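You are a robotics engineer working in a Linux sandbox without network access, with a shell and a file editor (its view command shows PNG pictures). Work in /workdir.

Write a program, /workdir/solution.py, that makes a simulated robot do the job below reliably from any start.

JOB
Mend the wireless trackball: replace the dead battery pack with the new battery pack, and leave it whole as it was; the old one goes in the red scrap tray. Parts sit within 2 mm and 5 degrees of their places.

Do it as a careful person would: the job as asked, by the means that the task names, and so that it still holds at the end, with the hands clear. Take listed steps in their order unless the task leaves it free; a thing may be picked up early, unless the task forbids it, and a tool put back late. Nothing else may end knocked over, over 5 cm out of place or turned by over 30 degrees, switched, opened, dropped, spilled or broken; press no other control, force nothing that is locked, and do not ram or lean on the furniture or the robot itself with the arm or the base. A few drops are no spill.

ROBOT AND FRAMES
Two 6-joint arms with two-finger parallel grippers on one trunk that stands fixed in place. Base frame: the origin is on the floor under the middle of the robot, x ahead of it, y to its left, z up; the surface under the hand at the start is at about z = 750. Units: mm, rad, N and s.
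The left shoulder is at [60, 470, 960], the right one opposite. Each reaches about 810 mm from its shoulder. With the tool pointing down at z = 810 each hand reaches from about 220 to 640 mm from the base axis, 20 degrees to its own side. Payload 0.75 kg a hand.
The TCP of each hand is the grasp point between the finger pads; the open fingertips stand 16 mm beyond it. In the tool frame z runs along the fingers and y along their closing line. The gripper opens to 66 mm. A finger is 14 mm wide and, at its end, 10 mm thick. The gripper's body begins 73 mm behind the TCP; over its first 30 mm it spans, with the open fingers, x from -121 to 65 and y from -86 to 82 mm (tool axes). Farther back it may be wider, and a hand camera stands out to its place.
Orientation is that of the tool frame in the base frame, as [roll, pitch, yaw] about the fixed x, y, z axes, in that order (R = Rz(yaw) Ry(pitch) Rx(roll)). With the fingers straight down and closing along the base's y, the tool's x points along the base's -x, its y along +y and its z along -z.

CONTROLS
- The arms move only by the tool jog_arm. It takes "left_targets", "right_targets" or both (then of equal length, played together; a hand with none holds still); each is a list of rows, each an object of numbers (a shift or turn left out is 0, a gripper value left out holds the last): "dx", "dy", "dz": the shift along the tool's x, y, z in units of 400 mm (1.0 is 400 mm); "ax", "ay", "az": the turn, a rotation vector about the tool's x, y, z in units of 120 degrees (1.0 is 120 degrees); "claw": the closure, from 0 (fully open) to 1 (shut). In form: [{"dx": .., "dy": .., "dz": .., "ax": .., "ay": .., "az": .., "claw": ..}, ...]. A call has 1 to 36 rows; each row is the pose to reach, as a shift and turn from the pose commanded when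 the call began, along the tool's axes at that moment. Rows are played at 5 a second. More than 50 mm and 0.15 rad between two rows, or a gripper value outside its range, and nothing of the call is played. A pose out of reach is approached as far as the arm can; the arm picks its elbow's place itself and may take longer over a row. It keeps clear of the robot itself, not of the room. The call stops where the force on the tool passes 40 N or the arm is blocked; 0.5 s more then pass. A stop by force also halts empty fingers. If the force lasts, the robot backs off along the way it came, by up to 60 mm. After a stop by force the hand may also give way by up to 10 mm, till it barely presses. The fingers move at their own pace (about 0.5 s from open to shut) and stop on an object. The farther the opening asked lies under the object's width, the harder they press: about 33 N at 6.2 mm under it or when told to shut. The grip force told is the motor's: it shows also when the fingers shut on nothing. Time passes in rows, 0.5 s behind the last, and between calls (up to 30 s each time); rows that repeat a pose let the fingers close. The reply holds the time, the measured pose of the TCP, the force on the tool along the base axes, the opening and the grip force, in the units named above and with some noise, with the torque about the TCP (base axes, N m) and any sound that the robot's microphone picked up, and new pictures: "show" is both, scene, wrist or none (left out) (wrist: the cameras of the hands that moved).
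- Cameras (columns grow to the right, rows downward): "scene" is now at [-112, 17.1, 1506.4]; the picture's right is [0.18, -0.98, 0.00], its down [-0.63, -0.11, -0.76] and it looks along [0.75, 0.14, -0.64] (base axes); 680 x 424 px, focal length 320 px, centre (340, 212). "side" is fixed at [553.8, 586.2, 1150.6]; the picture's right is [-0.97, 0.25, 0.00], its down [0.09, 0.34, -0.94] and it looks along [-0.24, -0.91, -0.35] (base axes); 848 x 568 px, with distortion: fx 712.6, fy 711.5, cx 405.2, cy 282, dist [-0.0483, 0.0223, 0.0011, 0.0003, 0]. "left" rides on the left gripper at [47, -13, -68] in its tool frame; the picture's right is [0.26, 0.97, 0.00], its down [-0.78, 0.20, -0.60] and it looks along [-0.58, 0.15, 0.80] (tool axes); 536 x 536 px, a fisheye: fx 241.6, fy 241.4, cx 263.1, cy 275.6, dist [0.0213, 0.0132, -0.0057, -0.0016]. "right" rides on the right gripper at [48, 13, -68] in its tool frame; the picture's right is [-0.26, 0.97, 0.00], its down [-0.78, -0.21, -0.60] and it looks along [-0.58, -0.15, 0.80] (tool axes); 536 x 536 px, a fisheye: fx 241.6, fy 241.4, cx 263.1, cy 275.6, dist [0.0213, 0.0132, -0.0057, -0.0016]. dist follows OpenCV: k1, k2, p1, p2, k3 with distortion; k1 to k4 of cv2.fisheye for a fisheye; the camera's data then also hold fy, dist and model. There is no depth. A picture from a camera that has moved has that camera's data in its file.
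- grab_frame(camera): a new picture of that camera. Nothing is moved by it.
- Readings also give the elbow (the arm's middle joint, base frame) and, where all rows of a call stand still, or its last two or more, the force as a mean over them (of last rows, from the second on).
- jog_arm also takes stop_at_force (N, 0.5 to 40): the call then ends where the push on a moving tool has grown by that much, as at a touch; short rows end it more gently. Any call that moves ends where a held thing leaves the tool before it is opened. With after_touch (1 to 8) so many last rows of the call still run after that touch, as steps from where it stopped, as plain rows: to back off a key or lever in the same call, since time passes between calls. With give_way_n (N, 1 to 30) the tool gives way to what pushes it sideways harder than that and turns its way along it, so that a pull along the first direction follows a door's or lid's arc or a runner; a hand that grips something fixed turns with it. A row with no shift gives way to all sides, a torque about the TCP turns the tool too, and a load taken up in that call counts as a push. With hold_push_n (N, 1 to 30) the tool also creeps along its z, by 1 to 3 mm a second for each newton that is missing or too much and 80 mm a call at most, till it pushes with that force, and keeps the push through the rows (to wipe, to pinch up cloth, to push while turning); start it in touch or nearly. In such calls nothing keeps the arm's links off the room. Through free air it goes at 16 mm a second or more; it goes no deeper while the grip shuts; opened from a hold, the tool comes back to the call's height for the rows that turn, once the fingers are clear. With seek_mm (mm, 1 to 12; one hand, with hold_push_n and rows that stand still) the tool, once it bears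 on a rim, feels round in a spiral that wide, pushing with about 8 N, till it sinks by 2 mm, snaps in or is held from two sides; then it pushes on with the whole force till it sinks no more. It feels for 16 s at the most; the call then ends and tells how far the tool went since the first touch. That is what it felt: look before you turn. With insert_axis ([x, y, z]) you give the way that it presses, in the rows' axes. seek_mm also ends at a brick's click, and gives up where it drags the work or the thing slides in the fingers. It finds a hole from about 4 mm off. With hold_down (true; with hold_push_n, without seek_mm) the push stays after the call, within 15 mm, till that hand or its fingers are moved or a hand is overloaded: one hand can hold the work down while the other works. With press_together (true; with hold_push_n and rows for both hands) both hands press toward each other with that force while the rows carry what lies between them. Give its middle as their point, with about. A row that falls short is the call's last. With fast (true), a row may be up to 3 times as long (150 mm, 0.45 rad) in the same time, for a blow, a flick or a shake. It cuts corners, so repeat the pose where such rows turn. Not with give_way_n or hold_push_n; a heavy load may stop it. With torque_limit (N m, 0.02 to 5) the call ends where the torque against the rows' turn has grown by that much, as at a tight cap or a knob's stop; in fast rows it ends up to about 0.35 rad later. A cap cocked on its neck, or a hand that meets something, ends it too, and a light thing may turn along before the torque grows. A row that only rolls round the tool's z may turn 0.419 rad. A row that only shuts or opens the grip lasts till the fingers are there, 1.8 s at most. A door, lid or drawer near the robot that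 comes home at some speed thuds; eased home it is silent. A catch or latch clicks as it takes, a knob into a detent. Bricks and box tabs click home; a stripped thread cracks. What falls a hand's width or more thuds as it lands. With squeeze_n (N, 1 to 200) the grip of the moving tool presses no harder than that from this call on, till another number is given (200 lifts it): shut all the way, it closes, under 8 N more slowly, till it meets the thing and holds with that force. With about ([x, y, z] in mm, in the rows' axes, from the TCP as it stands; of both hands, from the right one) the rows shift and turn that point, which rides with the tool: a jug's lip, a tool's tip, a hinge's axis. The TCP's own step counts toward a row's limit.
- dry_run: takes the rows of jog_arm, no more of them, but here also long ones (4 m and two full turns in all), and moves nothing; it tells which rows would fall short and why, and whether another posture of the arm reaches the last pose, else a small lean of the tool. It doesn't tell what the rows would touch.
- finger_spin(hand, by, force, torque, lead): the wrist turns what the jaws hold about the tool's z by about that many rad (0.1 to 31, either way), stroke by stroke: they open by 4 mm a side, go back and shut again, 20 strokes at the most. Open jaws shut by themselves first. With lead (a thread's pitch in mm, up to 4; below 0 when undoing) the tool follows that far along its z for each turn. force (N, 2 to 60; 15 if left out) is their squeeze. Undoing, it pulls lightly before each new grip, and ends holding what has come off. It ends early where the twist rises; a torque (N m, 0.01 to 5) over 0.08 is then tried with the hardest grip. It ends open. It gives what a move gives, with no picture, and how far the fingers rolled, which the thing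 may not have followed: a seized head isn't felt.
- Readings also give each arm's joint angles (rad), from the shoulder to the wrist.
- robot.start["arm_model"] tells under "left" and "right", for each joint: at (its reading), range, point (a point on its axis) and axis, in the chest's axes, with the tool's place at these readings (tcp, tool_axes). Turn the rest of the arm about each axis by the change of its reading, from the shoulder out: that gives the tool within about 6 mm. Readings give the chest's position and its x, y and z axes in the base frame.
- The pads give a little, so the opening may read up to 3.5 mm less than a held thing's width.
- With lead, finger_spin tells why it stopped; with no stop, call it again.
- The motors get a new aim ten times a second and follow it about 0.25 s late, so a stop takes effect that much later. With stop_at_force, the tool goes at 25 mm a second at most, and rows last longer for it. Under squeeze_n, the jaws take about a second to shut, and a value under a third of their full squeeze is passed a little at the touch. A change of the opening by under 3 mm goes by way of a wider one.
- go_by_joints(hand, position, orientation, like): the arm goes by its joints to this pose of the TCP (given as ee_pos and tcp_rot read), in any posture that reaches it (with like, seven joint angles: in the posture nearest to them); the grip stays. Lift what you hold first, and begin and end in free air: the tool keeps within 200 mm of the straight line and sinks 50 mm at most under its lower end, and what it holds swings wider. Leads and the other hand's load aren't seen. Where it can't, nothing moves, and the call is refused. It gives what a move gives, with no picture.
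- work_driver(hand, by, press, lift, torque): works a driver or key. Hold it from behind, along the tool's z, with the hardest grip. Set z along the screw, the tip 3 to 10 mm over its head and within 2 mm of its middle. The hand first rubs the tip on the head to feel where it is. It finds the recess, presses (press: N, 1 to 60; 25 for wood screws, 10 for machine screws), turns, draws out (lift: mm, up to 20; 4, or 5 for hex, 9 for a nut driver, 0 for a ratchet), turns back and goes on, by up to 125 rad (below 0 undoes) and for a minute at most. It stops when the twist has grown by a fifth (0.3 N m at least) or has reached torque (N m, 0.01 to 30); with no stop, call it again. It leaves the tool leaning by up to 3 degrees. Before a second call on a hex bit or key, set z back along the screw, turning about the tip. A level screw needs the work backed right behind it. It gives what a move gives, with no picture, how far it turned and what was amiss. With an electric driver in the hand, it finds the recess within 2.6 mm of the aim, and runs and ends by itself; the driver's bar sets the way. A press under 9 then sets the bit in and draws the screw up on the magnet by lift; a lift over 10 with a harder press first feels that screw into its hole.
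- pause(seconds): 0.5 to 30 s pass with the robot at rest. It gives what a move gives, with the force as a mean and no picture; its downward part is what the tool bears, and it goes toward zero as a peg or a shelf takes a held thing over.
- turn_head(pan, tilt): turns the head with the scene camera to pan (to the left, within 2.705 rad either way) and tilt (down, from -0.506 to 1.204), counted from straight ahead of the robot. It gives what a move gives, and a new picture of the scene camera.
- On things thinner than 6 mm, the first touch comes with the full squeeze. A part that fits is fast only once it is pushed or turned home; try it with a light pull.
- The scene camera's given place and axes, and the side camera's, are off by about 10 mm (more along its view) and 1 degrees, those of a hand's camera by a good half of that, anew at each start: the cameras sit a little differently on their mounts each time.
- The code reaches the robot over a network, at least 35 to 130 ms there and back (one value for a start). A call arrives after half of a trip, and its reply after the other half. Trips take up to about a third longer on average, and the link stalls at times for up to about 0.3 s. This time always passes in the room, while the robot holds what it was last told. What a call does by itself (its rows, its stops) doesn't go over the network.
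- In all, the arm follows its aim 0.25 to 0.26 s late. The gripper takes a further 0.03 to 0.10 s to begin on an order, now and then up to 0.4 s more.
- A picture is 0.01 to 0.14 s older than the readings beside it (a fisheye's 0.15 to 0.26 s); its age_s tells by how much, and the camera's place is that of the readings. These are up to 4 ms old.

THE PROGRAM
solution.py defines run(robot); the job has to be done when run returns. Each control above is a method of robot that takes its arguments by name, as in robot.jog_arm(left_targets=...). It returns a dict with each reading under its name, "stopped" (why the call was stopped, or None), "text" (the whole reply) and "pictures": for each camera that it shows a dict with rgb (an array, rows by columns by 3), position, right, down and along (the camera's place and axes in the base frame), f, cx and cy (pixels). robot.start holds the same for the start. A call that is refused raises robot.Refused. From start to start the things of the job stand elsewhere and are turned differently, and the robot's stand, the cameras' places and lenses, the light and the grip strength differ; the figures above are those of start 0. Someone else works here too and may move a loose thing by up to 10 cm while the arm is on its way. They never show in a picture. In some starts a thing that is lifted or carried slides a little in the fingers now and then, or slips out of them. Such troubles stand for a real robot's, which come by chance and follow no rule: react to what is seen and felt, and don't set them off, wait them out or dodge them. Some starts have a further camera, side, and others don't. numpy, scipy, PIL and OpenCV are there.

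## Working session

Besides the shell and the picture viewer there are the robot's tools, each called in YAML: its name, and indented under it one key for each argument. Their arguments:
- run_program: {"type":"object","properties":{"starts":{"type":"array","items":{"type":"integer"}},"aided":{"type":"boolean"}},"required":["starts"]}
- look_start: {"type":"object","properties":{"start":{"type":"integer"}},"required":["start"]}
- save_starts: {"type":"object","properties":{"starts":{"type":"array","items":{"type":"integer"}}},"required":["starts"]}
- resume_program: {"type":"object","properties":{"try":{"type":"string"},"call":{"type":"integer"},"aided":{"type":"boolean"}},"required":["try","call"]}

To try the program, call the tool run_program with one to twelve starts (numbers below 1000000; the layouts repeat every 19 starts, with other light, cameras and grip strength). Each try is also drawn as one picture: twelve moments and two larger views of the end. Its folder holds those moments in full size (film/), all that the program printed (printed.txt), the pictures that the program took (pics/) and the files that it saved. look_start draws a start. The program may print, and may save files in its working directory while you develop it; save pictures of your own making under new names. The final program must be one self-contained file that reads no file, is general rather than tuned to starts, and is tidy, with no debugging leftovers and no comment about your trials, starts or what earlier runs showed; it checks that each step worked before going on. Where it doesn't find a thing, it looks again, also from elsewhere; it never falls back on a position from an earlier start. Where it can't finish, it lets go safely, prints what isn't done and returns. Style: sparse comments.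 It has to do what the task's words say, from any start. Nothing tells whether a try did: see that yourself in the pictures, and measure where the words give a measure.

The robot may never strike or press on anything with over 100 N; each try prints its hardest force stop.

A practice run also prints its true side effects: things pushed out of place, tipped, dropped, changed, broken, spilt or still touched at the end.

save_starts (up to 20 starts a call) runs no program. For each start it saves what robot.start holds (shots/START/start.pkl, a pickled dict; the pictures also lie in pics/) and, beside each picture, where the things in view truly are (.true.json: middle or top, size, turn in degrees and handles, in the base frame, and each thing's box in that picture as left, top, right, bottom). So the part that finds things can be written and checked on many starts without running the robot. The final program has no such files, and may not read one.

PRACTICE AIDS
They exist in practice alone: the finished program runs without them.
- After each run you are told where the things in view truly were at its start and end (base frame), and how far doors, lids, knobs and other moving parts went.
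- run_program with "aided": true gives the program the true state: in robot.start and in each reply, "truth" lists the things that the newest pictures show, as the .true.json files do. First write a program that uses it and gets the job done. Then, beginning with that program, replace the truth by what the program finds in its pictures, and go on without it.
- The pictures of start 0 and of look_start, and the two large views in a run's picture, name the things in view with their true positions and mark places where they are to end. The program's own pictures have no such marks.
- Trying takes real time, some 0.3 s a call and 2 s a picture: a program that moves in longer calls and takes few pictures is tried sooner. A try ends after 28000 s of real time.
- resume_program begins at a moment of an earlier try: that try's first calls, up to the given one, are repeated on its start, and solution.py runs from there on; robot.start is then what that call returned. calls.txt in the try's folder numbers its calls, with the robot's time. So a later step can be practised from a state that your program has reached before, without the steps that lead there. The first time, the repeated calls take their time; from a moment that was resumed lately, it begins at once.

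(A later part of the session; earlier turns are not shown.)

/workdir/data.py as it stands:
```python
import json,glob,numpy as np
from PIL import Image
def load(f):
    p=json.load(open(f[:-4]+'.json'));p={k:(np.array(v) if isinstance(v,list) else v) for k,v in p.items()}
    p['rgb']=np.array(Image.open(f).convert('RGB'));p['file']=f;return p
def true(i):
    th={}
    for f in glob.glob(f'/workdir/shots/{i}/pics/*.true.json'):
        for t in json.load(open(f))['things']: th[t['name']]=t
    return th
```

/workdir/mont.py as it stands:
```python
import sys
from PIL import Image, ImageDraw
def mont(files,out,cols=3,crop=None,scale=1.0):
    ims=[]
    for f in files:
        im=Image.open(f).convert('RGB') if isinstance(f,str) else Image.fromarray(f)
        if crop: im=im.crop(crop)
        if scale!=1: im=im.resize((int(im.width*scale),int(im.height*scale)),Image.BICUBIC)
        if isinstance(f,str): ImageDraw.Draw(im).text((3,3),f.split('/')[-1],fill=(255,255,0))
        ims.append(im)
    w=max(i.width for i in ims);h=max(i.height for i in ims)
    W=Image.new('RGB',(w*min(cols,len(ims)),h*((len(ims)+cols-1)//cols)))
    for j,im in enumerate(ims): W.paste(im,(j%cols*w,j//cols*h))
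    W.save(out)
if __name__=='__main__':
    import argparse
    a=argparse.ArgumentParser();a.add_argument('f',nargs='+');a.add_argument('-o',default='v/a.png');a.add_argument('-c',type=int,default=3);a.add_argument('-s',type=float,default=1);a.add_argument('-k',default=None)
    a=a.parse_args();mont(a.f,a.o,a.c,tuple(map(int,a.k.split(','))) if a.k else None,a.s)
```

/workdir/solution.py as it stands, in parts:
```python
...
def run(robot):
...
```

View /workdir/v/b.png

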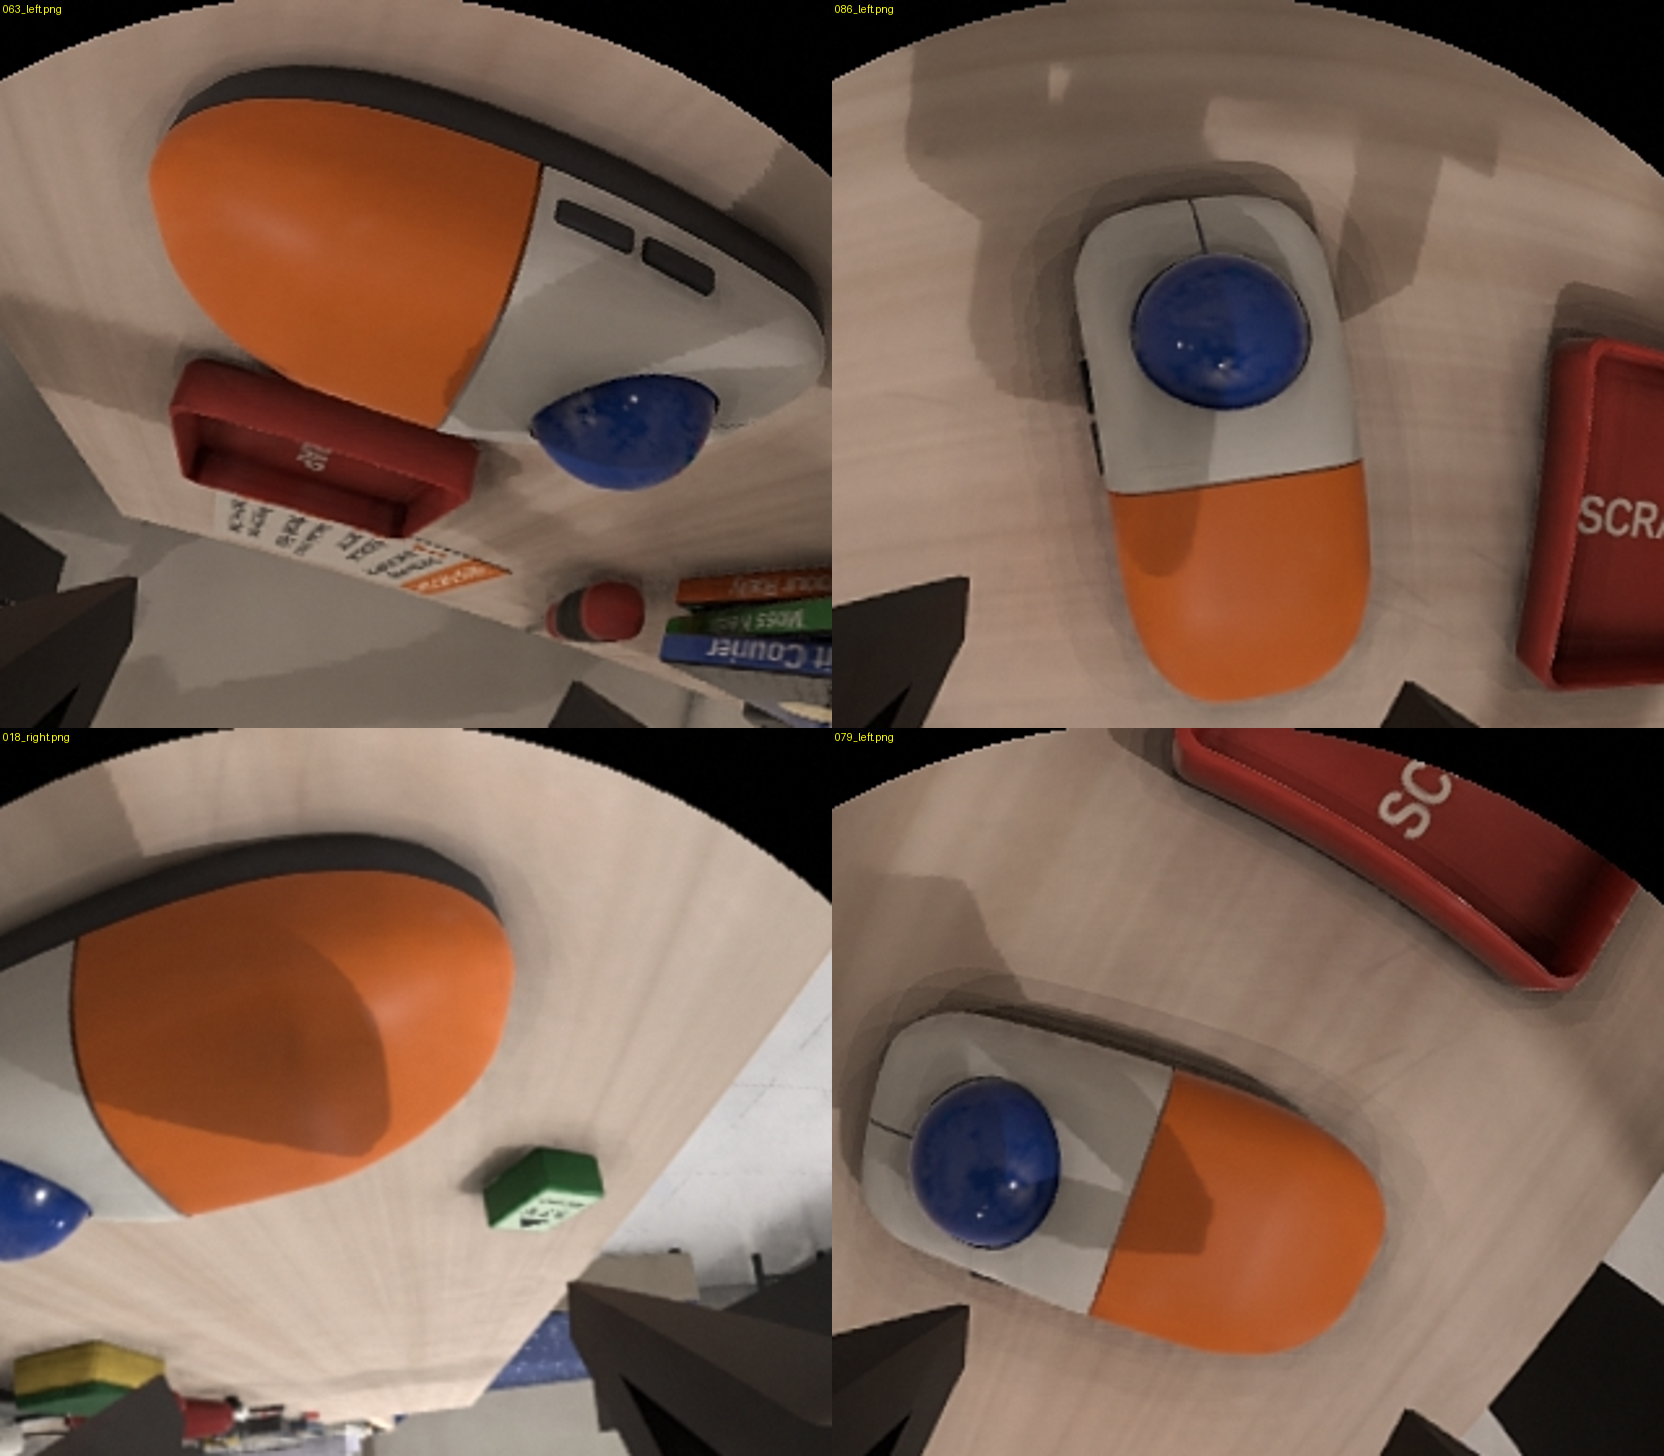

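View /workdir/v/a.png

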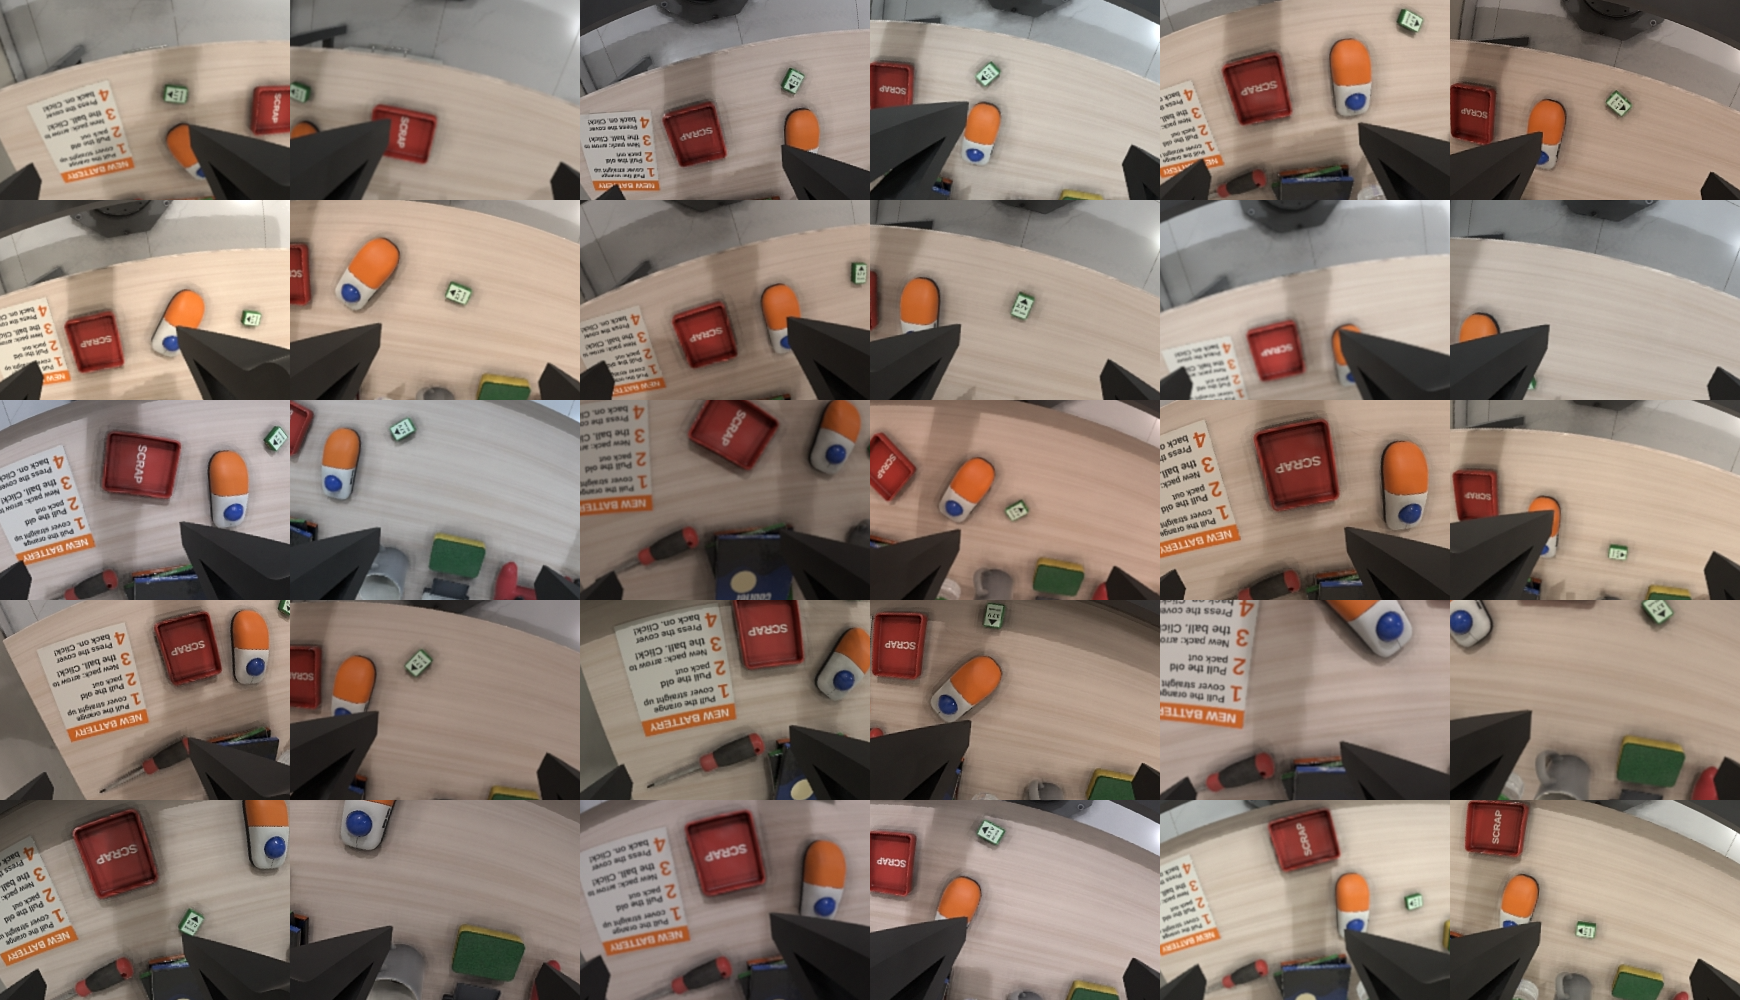

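```bash
cd /workdir; cat > vis.py <<'E'
import numpy as np, cv2
from scipy.spatial.transform import Rotation
from scipy import ndimage
np.set_printoptions(precision=2,suppress=True,linewidth=200)
def rot(w): return Rotation.from_rotvec(np.array(w,float)).as_matrix()
def rotvec(R): return Rotation.from_matrix(R[:3,:3]).as_rotvec()
def frame(p=(0,0,0),R=np.eye(3)):
    T=np.eye(4);T[:3,:3]=R;T[:3,3]=p;return T
def planar(x,y,yaw,z=750.): return frame((x,y,z),rot((0,0,yaw)))
def apply(T,P): return np.asarray(P,float)@T[:3,:3].T+T[:3,3]
inv=np.linalg.inv
def unit(v): return v/np.maximum(np.linalg.norm(v,axis=-1,keepdims=True),1e-12)
def twist(x): return frame(x[:3],rot(x[3:]))
def untwist(T): return np.r_[T[:3,3],rotvec(T)]

DESK,ORANGE,GREY,BLACK,BLUE,GREEN,LABEL,HAND,RED=range(9)
TINT=np.array([[0,0,0],[.05,-.65,-1.65],[-.15,-.07,-.02],[-1.3,-1.2,-1.15],[-1.6,-1.1,-.05],[-1.5,-.6,-1.2],[-.05,.2,.1],[-1.4,-1.3,-1.3],[-.45,-1.6,-1.55]])

class Picture:
    def __init__(s,d):
        s.rgb=d['rgb'];s.img=d['rgb'].astype(np.float32)
        s.f=np.array([d['f'],d.get('fy',d['f'])]);s.c=np.array([d['cx'],d['cy']])-.5
        s.model=d.get('model');s.k=np.array(d.get('dist',[0]*5))
        s.T=frame(d['position'],Rotation.from_matrix(np.array([d['right'],d['down'],d['along']]).T).as_matrix())
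    def bend(s,t):
        return t*np.polyval(np.r_[s.k[3::-1],1],t*t)
    def project(s,P):
        if s.model=='fisheye':
            r=np.maximum(np.hypot(P[...,0],P[...,1]),1e-9)
            return P[...,:2]*(s.bend(np.arctan2(r,P[...,2]))/r)[...,None]*s.f+s.c
        u=P[...,:2]/np.maximum(P[...,2:],1e-3)
        if s.model=='radial':
            k=s.k;x,y=u[...,0],u[...,1];r=x*x+y*y;g=1+k[0]*r+k[1]*r*r
            u=np.stack([x*g+2*k[2]*x*y+k[3]*(r+2*x*x),y*g+k[2]*(r+2*y*y)+2*k[3]*x*y],-1)
        return u*s.f+s.c
    def rays(s,px):
        u=(np.asarray(px,float)-s.c)/s.f
        if s.model=='radial':
            v=u.copy()
            for _ in range(5): v+=u-(s.project(np.concatenate([v,np.ones_like(v[...,:1])],-1))-s.c)/s.f
            u=v
        if s.model!='fisheye': return unit(np.concatenate([u,np.ones_like(u[...,:1])],-1))
        r=np.maximum(np.linalg.norm(u,axis=-1,keepdims=True),1e-9);t=np.minimum(r,1.4)
        for _ in range(5): t=np.minimum(t+r-s.bend(t),1.5)
        return np.concatenate([u/r*np.sin(t),np.cos(t)],-1)
    def on_level(s,px,z,T=None):
        T=s.T if T is None else T;d=s.rays(px)@T[:3,:3].T
        return T[:3,3]+d*((z-T[2,3])/np.minimum(d[...,2:],-1e-3))
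    def sample(s,px):
        return cv2.remap(s.img,px.astype(np.float32),None,cv2.INTER_LINEAR)
    def inside(s,px):
        h,w=s.rgb.shape[:2]
        ok=(px[...,0]>2)&(px[...,0]<w-3)&(px[...,1]>2)&(px[...,1]<h-3)
        if s.model=='fisheye': ok&=np.linalg.norm(px-s.c,axis=-1)<.49*w
        return ok

class Mesh:
    """Made of grids of points (rows x columns x 3), each with a colour per cell."""
    def __init__(s,*grids):
        V,F,L=[],[],[];n=0
        for G,colour in grids:
            i=n+np.arange(G.shape[0]*G.shape[1]).reshape(G.shape[:2]);n+=i.size
            a,b,c,d=i[:-1,:-1],i[:-1,1:],i[1:,1:],i[1:,:-1]
            V.append(G.reshape(-1,3));F+=[np.stack(t,-1).reshape(-1,3) for t in ((a,b,c),(a,c,d))]
            L+=[np.broadcast_to(colour,a.shape).ravel()]*2
        s.V=np.vstack(V);F=np.vstack(F);L=np.concatenate(L)
        _,first,same=np.unique(np.round(s.V,3)+0.,axis=0,return_index=True,return_inverse=True)
        F=first[same.ravel()][F];ok=(F!=np.roll(F,1,1)).all(1);s.F,s.L=F[ok],L[ok]
        E=np.sort(np.stack([s.F,np.roll(s.F,-1,1)],-1).reshape(-1,2),1)
        s.E,one,which=np.unique(E,axis=0,return_index=True,return_inverse=True)
        two=one.copy();two[which.ravel()]=np.arange(len(E));s.sides=np.stack([one,two],1)//3

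def cast(scene,rays):
    """Colour and distance of what each ray meets first."""
    far=np.full(len(rays),1e4);colour=np.full(len(rays),DESK);r=rays.astype(np.float32)
    for mesh,T in scene:
        a,b,c=apply(T,mesh.V)[mesh.F].transpose(1,0,2)
        N=np.cross(b-a,c-a);d=(N*a).sum(1);k=np.flatnonzero(d<0);a,b,c=a[k],b[k],c[k]
        hit=np.ones((len(r),len(k)),bool)
        for p,q in ((a,b),(b,c),(c,a)): hit&=r@unit(np.cross(p,q)).T.astype(np.float32)<=1e-7
        i,j=np.nonzero(hit);t=d[k[j]]/np.minimum((rays[i]*N[k[j]]).sum(1),-1e-9)
        np.minimum.at(far,i,t);first=t<=far[i];colour[i[first]]=mesh.L[k[j[first]]]
    return colour,far

def outline(pic,mesh,T,others=(),gap=2.5,full=False):
    """Visible colour borders of a mesh at T (camera frame): model points, image normals, the two colours."""
    V=apply(T,mesh.V);a,b,c=V[mesh.F].transpose(1,0,2)
    front=((np.cross(b-a,c-a)*a).sum(1)<0)[mesh.sides];L=mesh.L[mesh.sides]
    E=mesh.E[front.any(1)&((front[:,0]!=front[:,1])|(L[:,0]!=L[:,1])|(mesh.sides[:,0]==mesh.sides[:,1]))]
    px=pic.project(V);run=np.cumsum(np.minimum(np.linalg.norm(px[E[:,0]]-px[E[:,1]],axis=1),150)+1e-6)
    at=np.interp(np.arange(gap/2,run[-1],gap),np.r_[0,run],np.arange(len(E)+1));E=E[at.astype(int)];t=(at%1)[:,None]
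    P=V[E[:,0]]*(1-t)+V[E[:,1]]*t;u=pic.project(P)
    n=unit(pic.project(P+1e-3*(V[E[:,1]]-V[E[:,0]]))-u)[:,::-1]*[1,-1]
    colour,far=cast([(mesh,T),*others],pic.rays(np.vstack([u+k*n for k in (-2,-.15,.15,2)])))
    colour,far=colour.reshape(4,-1),far.reshape(4,-1)
    ok=(colour[1]!=colour[2])&(colour[0]==colour[1])&(colour[3]==colour[2])&(colour!=HAND).all(0)
    ok&=(far[1:3].min(0)>np.linalg.norm(P,axis=1)-5)&pic.inside(u)
    out=apply(inv(T),P[ok]),n[ok],colour[1][ok],colour[2][ok]
    return out+(E[ok],t[ok]) if full else out

WEIGH=(np.eye(3)-1/3)+.12/3
def match(pic,u,n,c0,c1,reach):
    """Along each normal, the offset of the step from colour c0 to c1, and how well it fits."""
    t=np.arange(-reach-3,reach+3.1,.5);px=u[:,None]+t[None,:,None]*n[:,None]
    side=n[:,None,::-1]*[1,-1]
    raw=(pic.sample(px)+pic.sample(px+.8*side)+pic.sample(px-.8*side))/3
    lg=np.log(raw+6);want=TINT[c1]-TINT[c0]
    m=ndimage.uniform_filter1d(lg,3,1);step=m[:,8:]-m[:,:-8];step=step[:,2:-2];tt=t[6:-6]
    w=want@WEIGH;size=(w*want).sum(1)[:,None]
    along=(step*w[:,None]).sum(2)/size
    rest=step-along[...,None]*want[:,None]
    off=np.sqrt(((rest@WEIGH)*rest).sum(2)/(size+.01))
    score=np.minimum(along,1.6-.6*along)-.7*off
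    score=np.where(pic.inside(px[:,:-12])&pic.inside(px[:,12:]),score,-1)
    j=(np.minimum(score,.7+.3*score)-.15*np.abs(tt)/reach).argmax(1);i=np.arange(len(u))
    win=raw[i[:,None],j[:,None]+np.arange(13)];lo,hi=win[:,:3].mean(1),win[:,-3:].mean(1)
    d=hi-lo;mix=((win-lo[:,None])*d[:,None]).sum(2)/((d*d).sum(1)[:,None]+1)
    fine=(.5-np.clip(mix[:,2:-2],0,1)).sum(1)*.5
    good=np.clip((score[i,j]-.15)/.3,0,1)*np.clip(np.linalg.norm(d,axis=1)/60,.1,1)
    return tt[j]+fine,good

def slopes(pic,T,P,n):
    """Pixel shift along n for a twist of the model in its own frame."""
    C=apply(T,P);u=pic.project(C)
    g=np.stack([((pic.project(C+.01*T[:3,k])-u)*n).sum(1)/.01 for k in range(3)],1)
    return u,np.hstack([g,np.cross(P,g)])

def fit(pic,mesh,T,sigma,others=(),reaches=(12,8,5,3,3),prior=None):
    prior=T if prior is None else prior;W=np.diag(1/np.array(sigma,float)**2)
    for reach in reaches:
        P,n,c0,c1=outline(pic,mesh,T,others)
        if len(P)<12: return T,0,W,0
        u,_=slopes(pic,T,P,n);d,good=match(pic,u,n,c0,c1,reach);goal=(u*n).sum(1)+d
        for scale in np.array([.5,.35,.25,.2])*reach:
            u,J=slopes(pic,T,P,n);r=goal-(u*n).sum(1);w=good/(1+(r/scale)**2)**2/(1+scale**2)
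            H=J.T@(J*w[:,None]);T=T@twist(np.linalg.solve(H+W,J.T@(w*r)-W@untwist(inv(prior)@T)))
    ok=(np.abs(r)<1.2)&(good>.1)
    return T,ok.mean(),H,np.sqrt((r[ok]**2).mean()) if ok.any() else 9

def draw(pic,items,others=(),scale=2,box=None,pad=25):
    pts=[]
    for mesh,T in items:
        P,n,c0,c1=outline(pic,mesh,T,[*others,*[i for i in items if i[0] is not mesh]]);u=pic.project(apply(T,P))
        d,good=match(pic,u,n,c0,c1,3);pts.append((u,d,good,n))
    U=np.vstack([p[0] for p in pts])
    if box is None:
        c=(U.min(0)+U.max(0))/2;h=(U.max(0)-U.min(0)).max()/2+pad;box=(c[0]-h,c[1]-h,2*h)
    S=int(200*scale);k=S/box[2]
    M=np.array([[k,0,-k*box[0]],[0,k,-k*box[1]]]);im=cv2.warpAffine(pic.rgb,M,(S,S),flags=cv2.INTER_CUBIC)
    for u,d,good,n in pts:
        for a,e,g in zip(u,d,good):
            cv2.circle(im,tuple(int(round(v*16)) for v in M@[*a,1]),14,(0,255,0) if g>.1 and abs(e)<1 else (255,0,255),-1,cv2.LINE_AA,4)
    return im
E
cat > tbmodel.py <<'E'
from vis import *
from scipy.interpolate import CubicSpline
P0=dict(a=29,t1=0,t2=0,t3=0,t4=0,nf=3.5,nr=2.6,z0=10,h0=26,h1=29,h2=29,h3=28,h4=25,h5=20,h6=16,p=3,q=2.5,pr=0,pf=0,qr=0,qf=0,ys=0,yb=30,zb=27,rb=17,ch=1.5,zc=2,br=61,bf=61)
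def foot(m,th,rho=1.):
    c,s=np.cos(th),np.sin(th);n=np.where(s>0,m['nf'],m['nr'])
    k=rho/(abs(c)**n+abs(s)**n)**(1/n);v=k*s
    return k*c*m['a']*(1+np.polyval([m['t4'],m['t3'],m['t2'],m['t1'],0],v)),m['ys']+v*np.where(s>0,m['bf']-m['ys'],m['br']+m['ys'])
def height(m,y): return CubicSpline(np.linspace(-61,61,7),[m['h%d'%i] for i in range(7)])(y)
def dome(m,th,ph):
    s=np.sin(th);p=m['p']+np.where(s>0,m['pf'],m['pr'])*s*s;q=m['q']+np.where(s>0,m['qf'],m['qr'])*s*s
    a,b=np.cos(ph),np.sin(ph);k=np.ones(np.broadcast(th,ph).shape)
    for _ in range(12): k=k/((k*abs(a))**p+(k*b)**q)**(2/(p+q))
    x,y=foot(m,th,k*a);return np.stack([x,y,m['z0']+height(m,y)*k*b],-1)
def build(m,N=48,M=11):
    th=np.linspace(0,2*np.pi,N+1)[None];ph=np.linspace(0,np.pi/2,M)[:,None]
    D=dome(m,th,ph);x,y=foot(m,th[0]);nrm=unit(np.stack([np.gradient(y),-np.gradient(x)],1));nrm[-1]=nrm[0]=[1,0]
    rings=[np.c_[x-nrm[:,0]*m['ch'],y-nrm[:,1]*m['ch'],0*x],np.c_[x,y,0*x+m['zc']]]
    G=np.concatenate([rings,D]);col=np.where(np.arange(N)<N//2,GREY,ORANGE)[None].repeat(len(G)-1,0);col[:2]=BLACK
    from scipy.interpolate import griddata
    fine=dome(m,np.linspace(0,np.pi,60)[None],np.linspace(0,np.pi/2,30)[:,None]).reshape(-1,3)
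    A=np.linspace(0,2*np.pi,33);e=np.linspace(-.4,1.2,60)[:,None];c=np.array([0,m['yb'],m['zb']])
    S=lambda e:c+m['rb']*np.stack([np.cos(e)*np.cos(A),np.cos(e)*np.sin(A),np.sin(e)+0*A],-1)
    low=m.get('r0',.2)+m.get('r1',-.3)*np.sin(A)+m.get('r2',0)*np.cos(2*A)
    B=S(low+(np.pi/2-low)*np.linspace(0,1,8)[:,None])
    return Mesh((G,col),(B,BLUE))
P0.update(r0=.25,r1=-.3,r2=0)
E
cat > fit1.py <<'E'
from tbmodel import *
from data import *
from mont import mont
import pickle,time
mesh=build(P0)
files=sorted(glob.glob('runs/007_start2/pics/0*_[lr]*t.png'))[2:]+['runs/002_start2/pics/005_right.png','runs/004_start2/pics/012_right.png']
views=[(f,true(2)['wireless trackball']) for f in files]+[(f'shots/{i}/pics/000_side.png',true(i)['wireless trackball']) for i in range(19)]
out=[];ims=[]
for f,t in views:
    pic=Picture(load(f));W=planar(*t['centre'][:2],np.radians(t['yaw']));T=inv(pic.T)@W
    lg=np.log(pic.img+6);om=(lg[...,0]-lg[...,2]>1.1)&(lg[...,0]-lg[...,1]<1.05)&(pic.img[...,0]>70)
    n,lab,st,cen=cv2.connectedComponentsWithStats(om.astype(np.uint8));u=pic.project(apply(T,[0,-28,25]))
    k=max(range(1,n),key=lambda k:st[k,4]/(20+np.linalg.norm(cen[k]-u))**2)
    a=unit(apply(T,[0,-27,24]));b=unit(pic.rays(np.argwhere(lab==k)[:,::-1]).mean(0))
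    T=frame(R=rot(np.cross(a,b)))@T
    t0=time.time()
    T,q,H,rms=fit(pic,mesh,T,[30,30,15,.06,.06,.2],reaches=(20,14,10,8,5,5))
    print(f,round(q,2),round(rms,2),round(time.time()-t0,2))
    out.append((f,T));ims.append(draw(pic,[(mesh,T)],scale=1.1))
pickle.dump(out,open('views.pkl','wb'));mont(ims,'v/a.png',8)
E
python3 fit1.py | awk '{printf "%s/%s/%s ", $2,$3,$4}'
```

```text
0.66/0.6/0.39 0.81/0.59/0.33 0.65/0.52/0.36 0.52/0.62/0.43 0.47/0.54/0.37 0.45/0.57/0.32 0.58/0.51/0.32 0.56/0.51/0.3 0.38/0.54/0.27 0.52/0.53/0.19 0.73/0.47/0.23 0.65/0.46/0.27 0.56/0.63/0.38 0.53/0.55/0.33 0.57/0.54/0.36 0.46/0.41/0.37 0.45/0.48/0.36 0.48/0.56/0.28 0.65/0.61/0.28 0.61/0.62/0.24 0.69/0.62/0.27 0.58/0.6/0.31 0.76/0.55/0.26 0.66/0.59/0.26 0.75/0.52/0.24 0.67/0.58/0.33 0.63/0.66/0.25 0.68/0.58/0.27 0.71/0.63/0.26 0.86/0.54/0.21 0.76/0.57/0.26 0.71/0.54/0.24 0.79/0.58/0.27 0.81/0.48/0.18 0.71/0.57/0.16 0.82/0.52/0.15 0.62/0.55/0.23 0.86/0.53/0.21 0.79/0.47/0.21 
```

View /workdir/v/a.png

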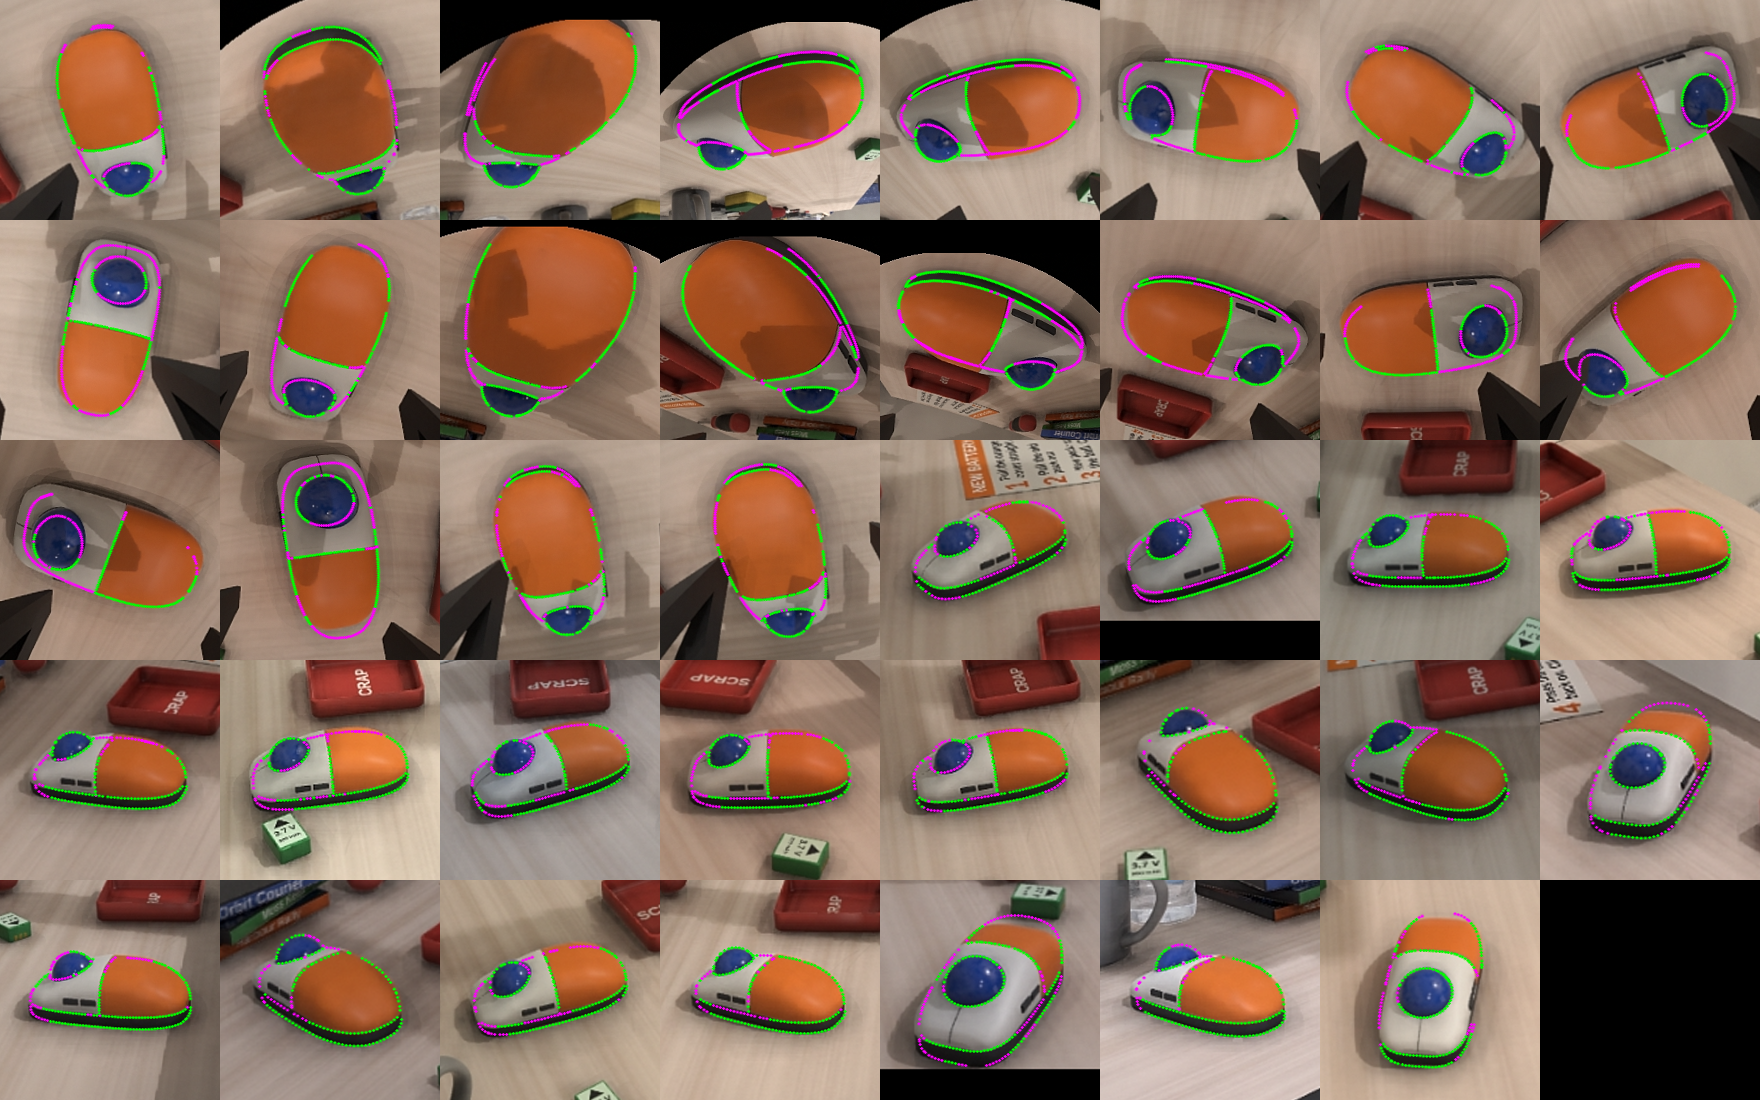

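```bash
cd /workdir; cat > ba.py <<'E'
from vis import *
import pickle
def bundle(build,m,sig,views,reaches,others=lambda i:(),verbose=True):
    """views: list of [pic,T,prior T,sigma]"""
    keys=list(sig);m0=dict(m);m=dict(m);S=np.array([sig[k] for k in keys])
    for reach in reaches:
        mesh=build(m);dV=np.stack([(build({**m,k:m[k]+1e-4}).V-mesh.V)/1e-4 for k in keys],-1)
        A=np.diag(1/S**2);b=-np.array([m[k]-m0[k] for k in keys])/S**2;st=[];back=[]
        for i,v in enumerate(views):
            pic,T,Tp,sg=v
            P,n,c0,c1,E,t=outline(pic,mesh,T,others(i),full=True);u,J=slopes(pic,T,P,n)
            r,good=match(pic,u,n,c0,c1,reach);sc=reach*.3
            w=good/(1+(r/sc)**2)**2/(1+sc*sc)
            D=dV[E[:,0]]*(1-t[...,None])+dV[E[:,1]]*t[...,None];K=np.einsum('ni,nik->nk',J[:,:3],D)
            W=np.diag(1/np.array(sg,float)**2);H=J.T@(J*w[:,None])+W;B=J.T@(K*w[:,None]);g=J.T@(w*r)-W@untwist(inv(Tp)@T)
            A+=K.T@(K*w[:,None])-B.T@np.linalg.solve(H,B);b+=K.T@(w*r)-B.T@np.linalg.solve(H,g);back.append((H,B,g))
            ok=(abs(r)<1.2)&(good>.1);st.append((ok.mean(),np.sqrt((r[ok]**2).mean())))
        x=np.linalg.solve(A,b)
        for k,d in zip(keys,x): m[k]+=d
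        for v,(H,B,g) in zip(views,back): v[1]=v[1]@twist(np.linalg.solve(H,g-B@x))
    if verbose: print(np.round(np.mean(st,0),3));print({k:(round(float(m[k]),3),round(float(s),3)) for k,s in zip(keys,np.sqrt(np.diag(inv(A))))})
    return m
E
cat > fit2.py <<'E'
from tbmodel import *
from ba import *
from data import *
from mont import mont
views=[]
for f,T in pickle.load(open('views.pkl','rb')):
    pic=Picture(load(f))
    if 'side' in f:
        t=true(int(f.split('/')[1]))['wireless trackball'];views.append([pic,T,inv(pic.T)@planar(*t['centre'][:2],np.radians(t['yaw'])),[15,15,15,.015,.015,.02]])
    else: views.append([pic,T,T,[30,30,30,.2,.2,.2]])
sig=dict(a=1,t1=.1,t2=.1,t3=.05,t4=.05,nf=1,nr=1,z0=1,h0=5,h1=5,h2=3,h3=3,h4=3,h5=5,h6=5,p=1,q=1,pr=.5,pf=.5,qr=.5,qf=.5,ys=1,yb=4,zb=3,rb=2,ch=1,zc=.3,r0=.3,r1=.3,r2=.1,br=.03,bf=.03)
m=bundle(build,P0,sig,views,[10,10,8,8,6,6,5,5,4,4,3,3,3,2,2,2])
pickle.dump((m,[(v[0].rgb,v[1]) for v in views]),open('m1.pkl','wb'))
mesh=build(m);print(mesh.V.min(0),mesh.V.max(0))
mont([draw(v[0],[(mesh,v[1])],scale=1.5) for v in views[:24]],'v/a.png',6)
E
time python3 fit2.py
```

```text
[0.85 0.28]
{'a': (27.901, 0.077), 't1': (-0.109, 0.006), 't2': (0.133, 0.012), 't3': (0.101, 0.021), 't4': (-0.044, 0.022), 'nf': (4.368, 0.286), 'nr': (2.9, 0.071), 'z0': (10.415, 0.139), 'h0': (12.871, 1.063), 'h1': (25.083, 0.426), 'h2': (28.427, 0.244), 'h3': (29.141, 0.154), 'h4': (24.819, 0.308), 'h5': (12.915, 1.079), 'h6': (14.603, 1.649), 'p': (3.247, 0.145), 'q': (3.493, 0.149), 'pr': (-0.406, 0.37), 'pf': (-0.112, 0.478), 'qr': (-0.03, 0.295), 'qf': (-0.167, 0.403), 'ys': (0.304, 0.135), 'yb': (27.705, 0.159), 'zb': (27.001, 0.234), 'rb': (17.048, 0.103), 'ch': (0.572, 0.116), 'zc': (1.622, 0.228), 'r0': (0.223, 0.017), 'r1': (-0.374, 0.019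), 'r2': (-0.002, 0.015), 'br': (61.001, 0.03), 'bf': (61.0, 0.03)}
[-28.77 -61.     0.  ] [28.77 61.   44.05]
real	0m31.277s
user	0m47.992s
sys	0m3.546s
```

View /workdir/v/a.png

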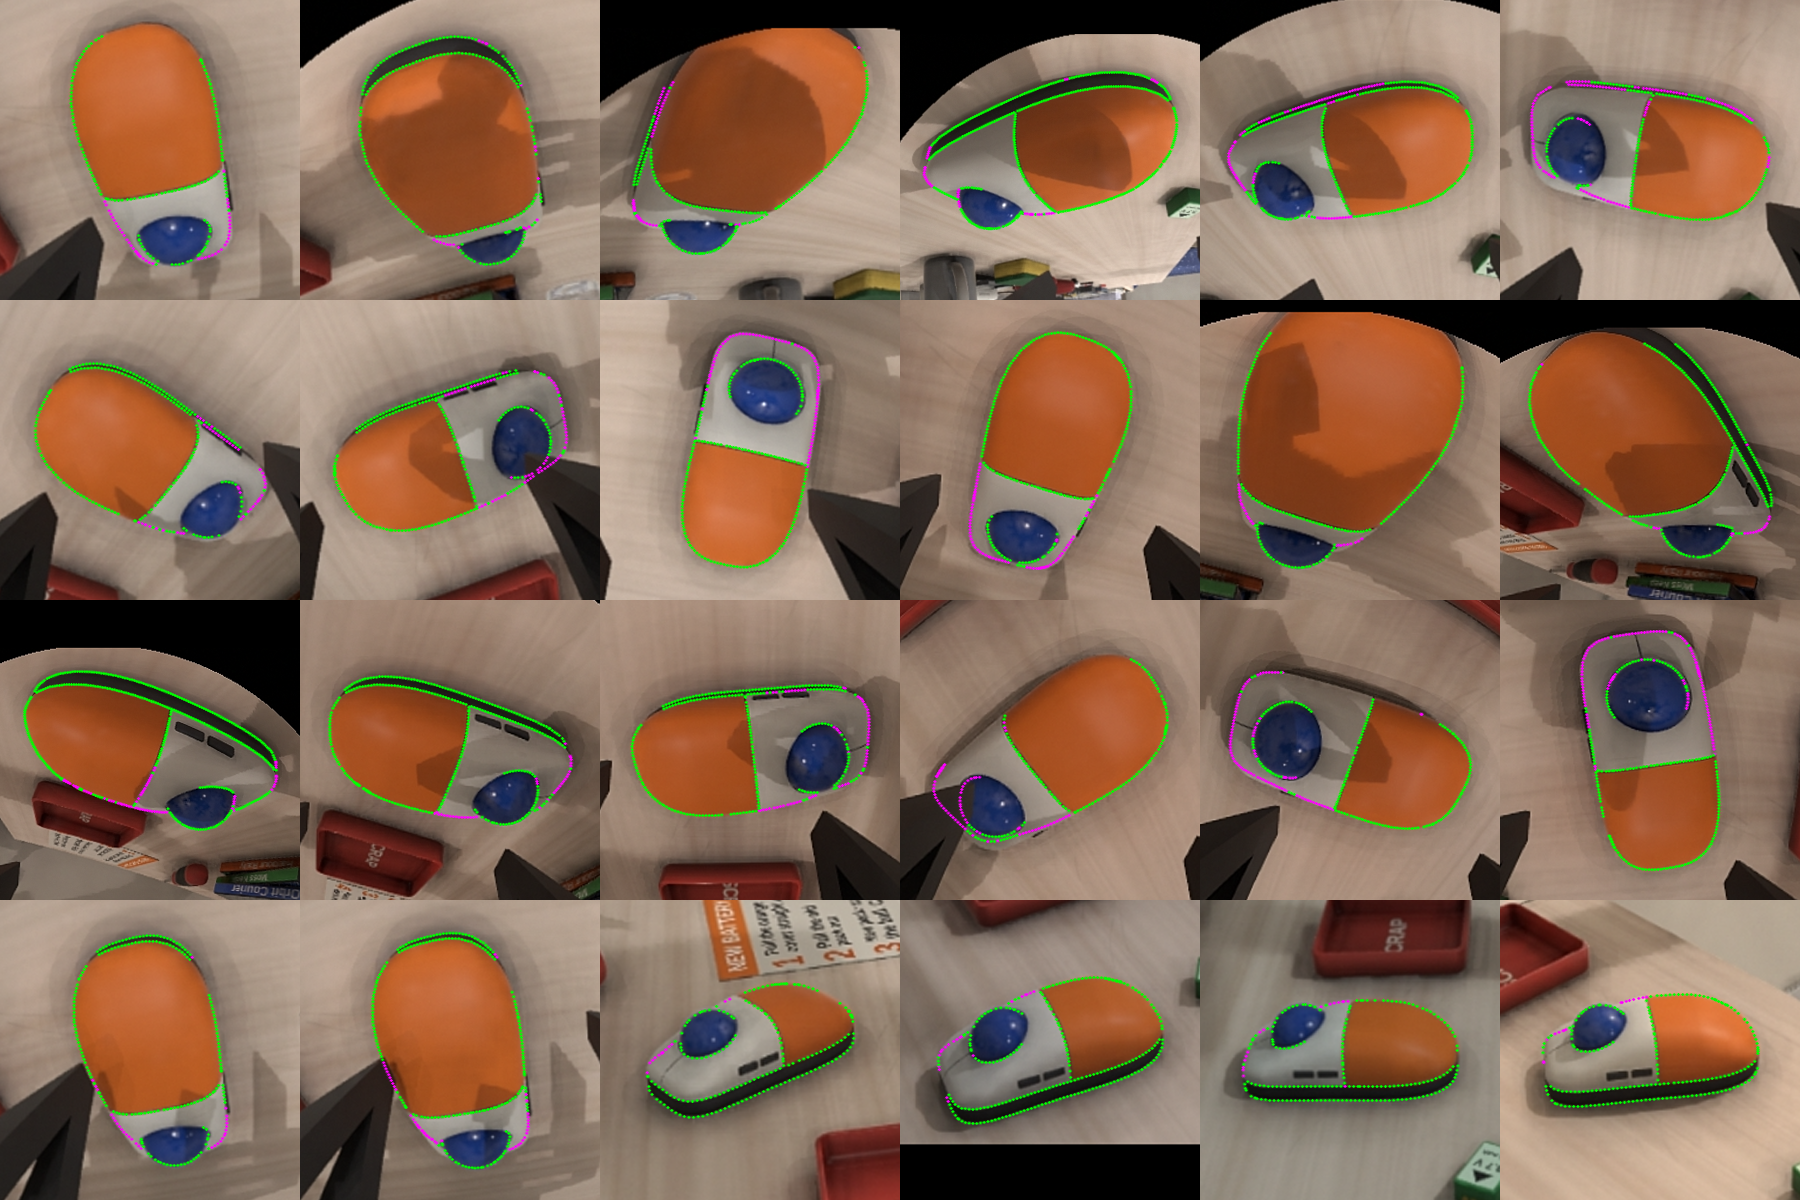

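```bash
cd /workdir; cat > fing.py <<'E'
from vis import *
F0=dict(x0=-5.5,x1=5.5,t0=.8,zt=16,x2=-22,x3=22,d=0,t1=12,d0=0,t2=12,xa=0,xb=0)
def loop(*pts): return np.array([*pts,pts[0]],float)
def fingers(m,opening,colour=BLACK,zb=-25):
    gs=[]
    for s in (1,-1):
        w=opening/2
        a=loop((m['x1'],w+m['d0'],m['zt']),(m['x1']+m['xa'],w+m['d0']+m['t0'],m['zt']),(m['x0'],w+m['d0']+m['t0'],m['zt']),(m['x0'],w+m['d0'],m['zt']))
        b=loop((m['x3'],w+m['d'],zb),(m['x3']+m['xb'],w+m['t1'],zb),(m['x2'],w+m['t2'],zb),(m['x2'],w+m['d'],zb))
        G=np.array([b,a,a*0+a[:4].mean(0)])*[1,s,1]
        gs.append((G[:,::s],colour))
    return Mesh(*gs)
E
cat > fit3.py <<'E'
from fing import *
from ba import *
from data import *
from mont import mont
views=[];names=[]
for i in range(19):
    s=pickle.load(open(f'shots/{i}/start.pkl','rb'))
    for h in ('left','right'):
        pic=Picture(s['pictures'][h]);tool=frame(s[h+'_ee_pos'],Rotation.from_euler('xyz',s[h+'_tcp_rot']).as_matrix())
        T=inv(pic.T)@tool
        if i<2: print(h,inv(T),s[h+'_opening'])
        T1,q,H,rms=fit(pic,fingers(F0,66),T,[5,5,5,.01,.01,.01],reaches=(25,20,14,10,8,5,5))
        views.append([pic,T1,T,[3,3,3,.01,.01,.01]])
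m=bundle(lambda m:fingers(m,66),F0,dict(x0=2,x1=2,t0=1,zt=.1,x2=5,x3=5,d=2,t1=5,d0=.1,xa=1,xb=3),views,[8,8,6,6,5,4,3,3,2,2])
mesh=fingers(m,66)
for v in views: print(inv(v[1])[:3,3]-inv(v[2])[:3,3],np.degrees(untwist(inv(v[2])@v[1])[3:]),end=' | ')
mont([draw(v[0],[(mesh,v[1])],scale=2.2,box=(70,130,400))[50:290] for v in views[:16]],'v/a.png',4)
E
time python3 fit3.py
```

```text
left [[  0.26  -0.77  -0.58  46.67]
 [  0.97   0.21   0.15 -12.24]
 [  0.    -0.6    0.8  -68.38]
 [  0.     0.     0.     1.  ]] 65.8
right [[ -0.26  -0.77  -0.58  45.88]
 [  0.97  -0.2   -0.15  12.33]
 [  0.    -0.6    0.8  -67.43]
 [  0.     0.     0.     1.  ]] 66.2
left [[  0.26  -0.78  -0.58  47.02]
 [  0.97   0.2    0.15 -13.05]
 [ -0.    -0.6    0.8  -68.71]
 [  0.     0.     0.     1.  ]] 66.1
right [[ -0.26  -0.78  -0.58  46.85]
 [  0.97  -0.21  -0.15  11.36]
 [ -0.    -0.6    0.8  -67.6 ]
 [  0.     0.     0.     1.  ]] 66.1
[0.43 0.29]
{'x0': (-3.83, 0.482), 'x1': (8.058, 0.475), 't0': (2.08, 0.385), 'zt': (16.025, 0.095), 'x2': (-17.357, 0.561), 'x3': (19.542, 0.498), 'd': (3.367, 0.187), 't1': (18.025, 0.766), 'd0': (-0.111, 0.087), 'xa': (-0.339, 0.173), 'xb': (-2.875, 0.265)}
[-0.91 -1.3   0.33] [ 0.05  0.11 -0.73] | [2.39 1.23 2.02] [ 0.13  0.46 -0.26] | [-7.52 -1.83 -0.43] [-0.39  0.33  1.1 ] | [ 4.08 -0.32 -5.12] [ 0.3   0.17 -0.14] | [ 1.   -3.85  4.25] [-0.38 -0.03  1.07] | [ 0.5  -1.96  0.43] [-0.29  0.22  0.14] | [-1.94  0.32  4.78] [ 0.15  0.38 -0.12] | [  3.29   3.62 -10.34] [ 0.39 -0.39 -0.09] | [ 2.62  3.05 -4.2 ] [-0.13 -0.03  0.49] | [-5.71  2.65  0.95] [ 0.41 -0.52 -1.42] | [-2.36 -2.2   6.88] [-0.51  0.11 -0.28] | [0.8  3.76 2.29] [ 0.26 -0.2   0.07] | [-0.81  1.4   2.55] [-0.08 -0.29  0.36] | [-2.56  4.33 -0.27] [0.18 0.24 0.43] | [2.46 2.59 1.01] [-0.15  0.06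  0.18] | [-0.05  0.47  2.64] [ 0.6   0.12 -0.88] | [-6.19 -3.57  1.11] [-0.27 -0.02  0.47] | [-3.53  3.8   8.61] [ 0.49 -0.26 -0.25] | [-3.69 -1.65 -1.97] [-0.41  0.08  1.  ] | [ 7.14 -2.42  0.85] [ 0.04 -0.1  -0.14] | [ 0.33 -1.71 -5.  ] [ 0.49 -0.21 -1.24] | [ 3.69 -2.19 -2.18] [ 0.58 -0.1  -1.6 ] | [-2.88  6.37 -5.18] [ 0.24 -0.09  0.16] | [3.56 5.48 3.06] [ 0.08 -0.58  0.18] | [ 1.83 -2.17 -2.82] [-0.12  0.05 -0.27] | [ 5.59  0.95 -2.38] [-0.1  -0.15 -0.  ] | [-0.97  0.4  -7.6 ] [ 0.53  0.05 -0.88] | [-8.07  0.9   5.85] [-0.   -0.23 -0.17] | [0.1  1.52 1.84] [ 0.06  0.02 -0.12] | [ 5.72  1.3  -3.87] [ 0.23  0.09 -0.09] | [-7.78  2.   -0.2 ] [ 0.21 -0.06  0.08] | [-6.41 -1.36 -4.42] [ 0.36  0.54 -0.02] | [ 3.51 -4.43 -3.62] [-0.18  0.11  0.5 ] | [-0.91 -0.85 -0.03] [ 0.27 -0.04 -0.11] | [ 3.53  3.65 -2.95] [-0.02 -0.1   0.27] | [-1.07  7.2   2.  ] [-0.14  0.76 -0.07] | [-3.68  1.97  0.18] [-0.23 -0.22  1.14] | [ 2.96  3.5  -4.66] [ 0.19 -0.09 -0.69] | 
real	0m17.636s
user	0m15.649s
sys	0m2.085s
```

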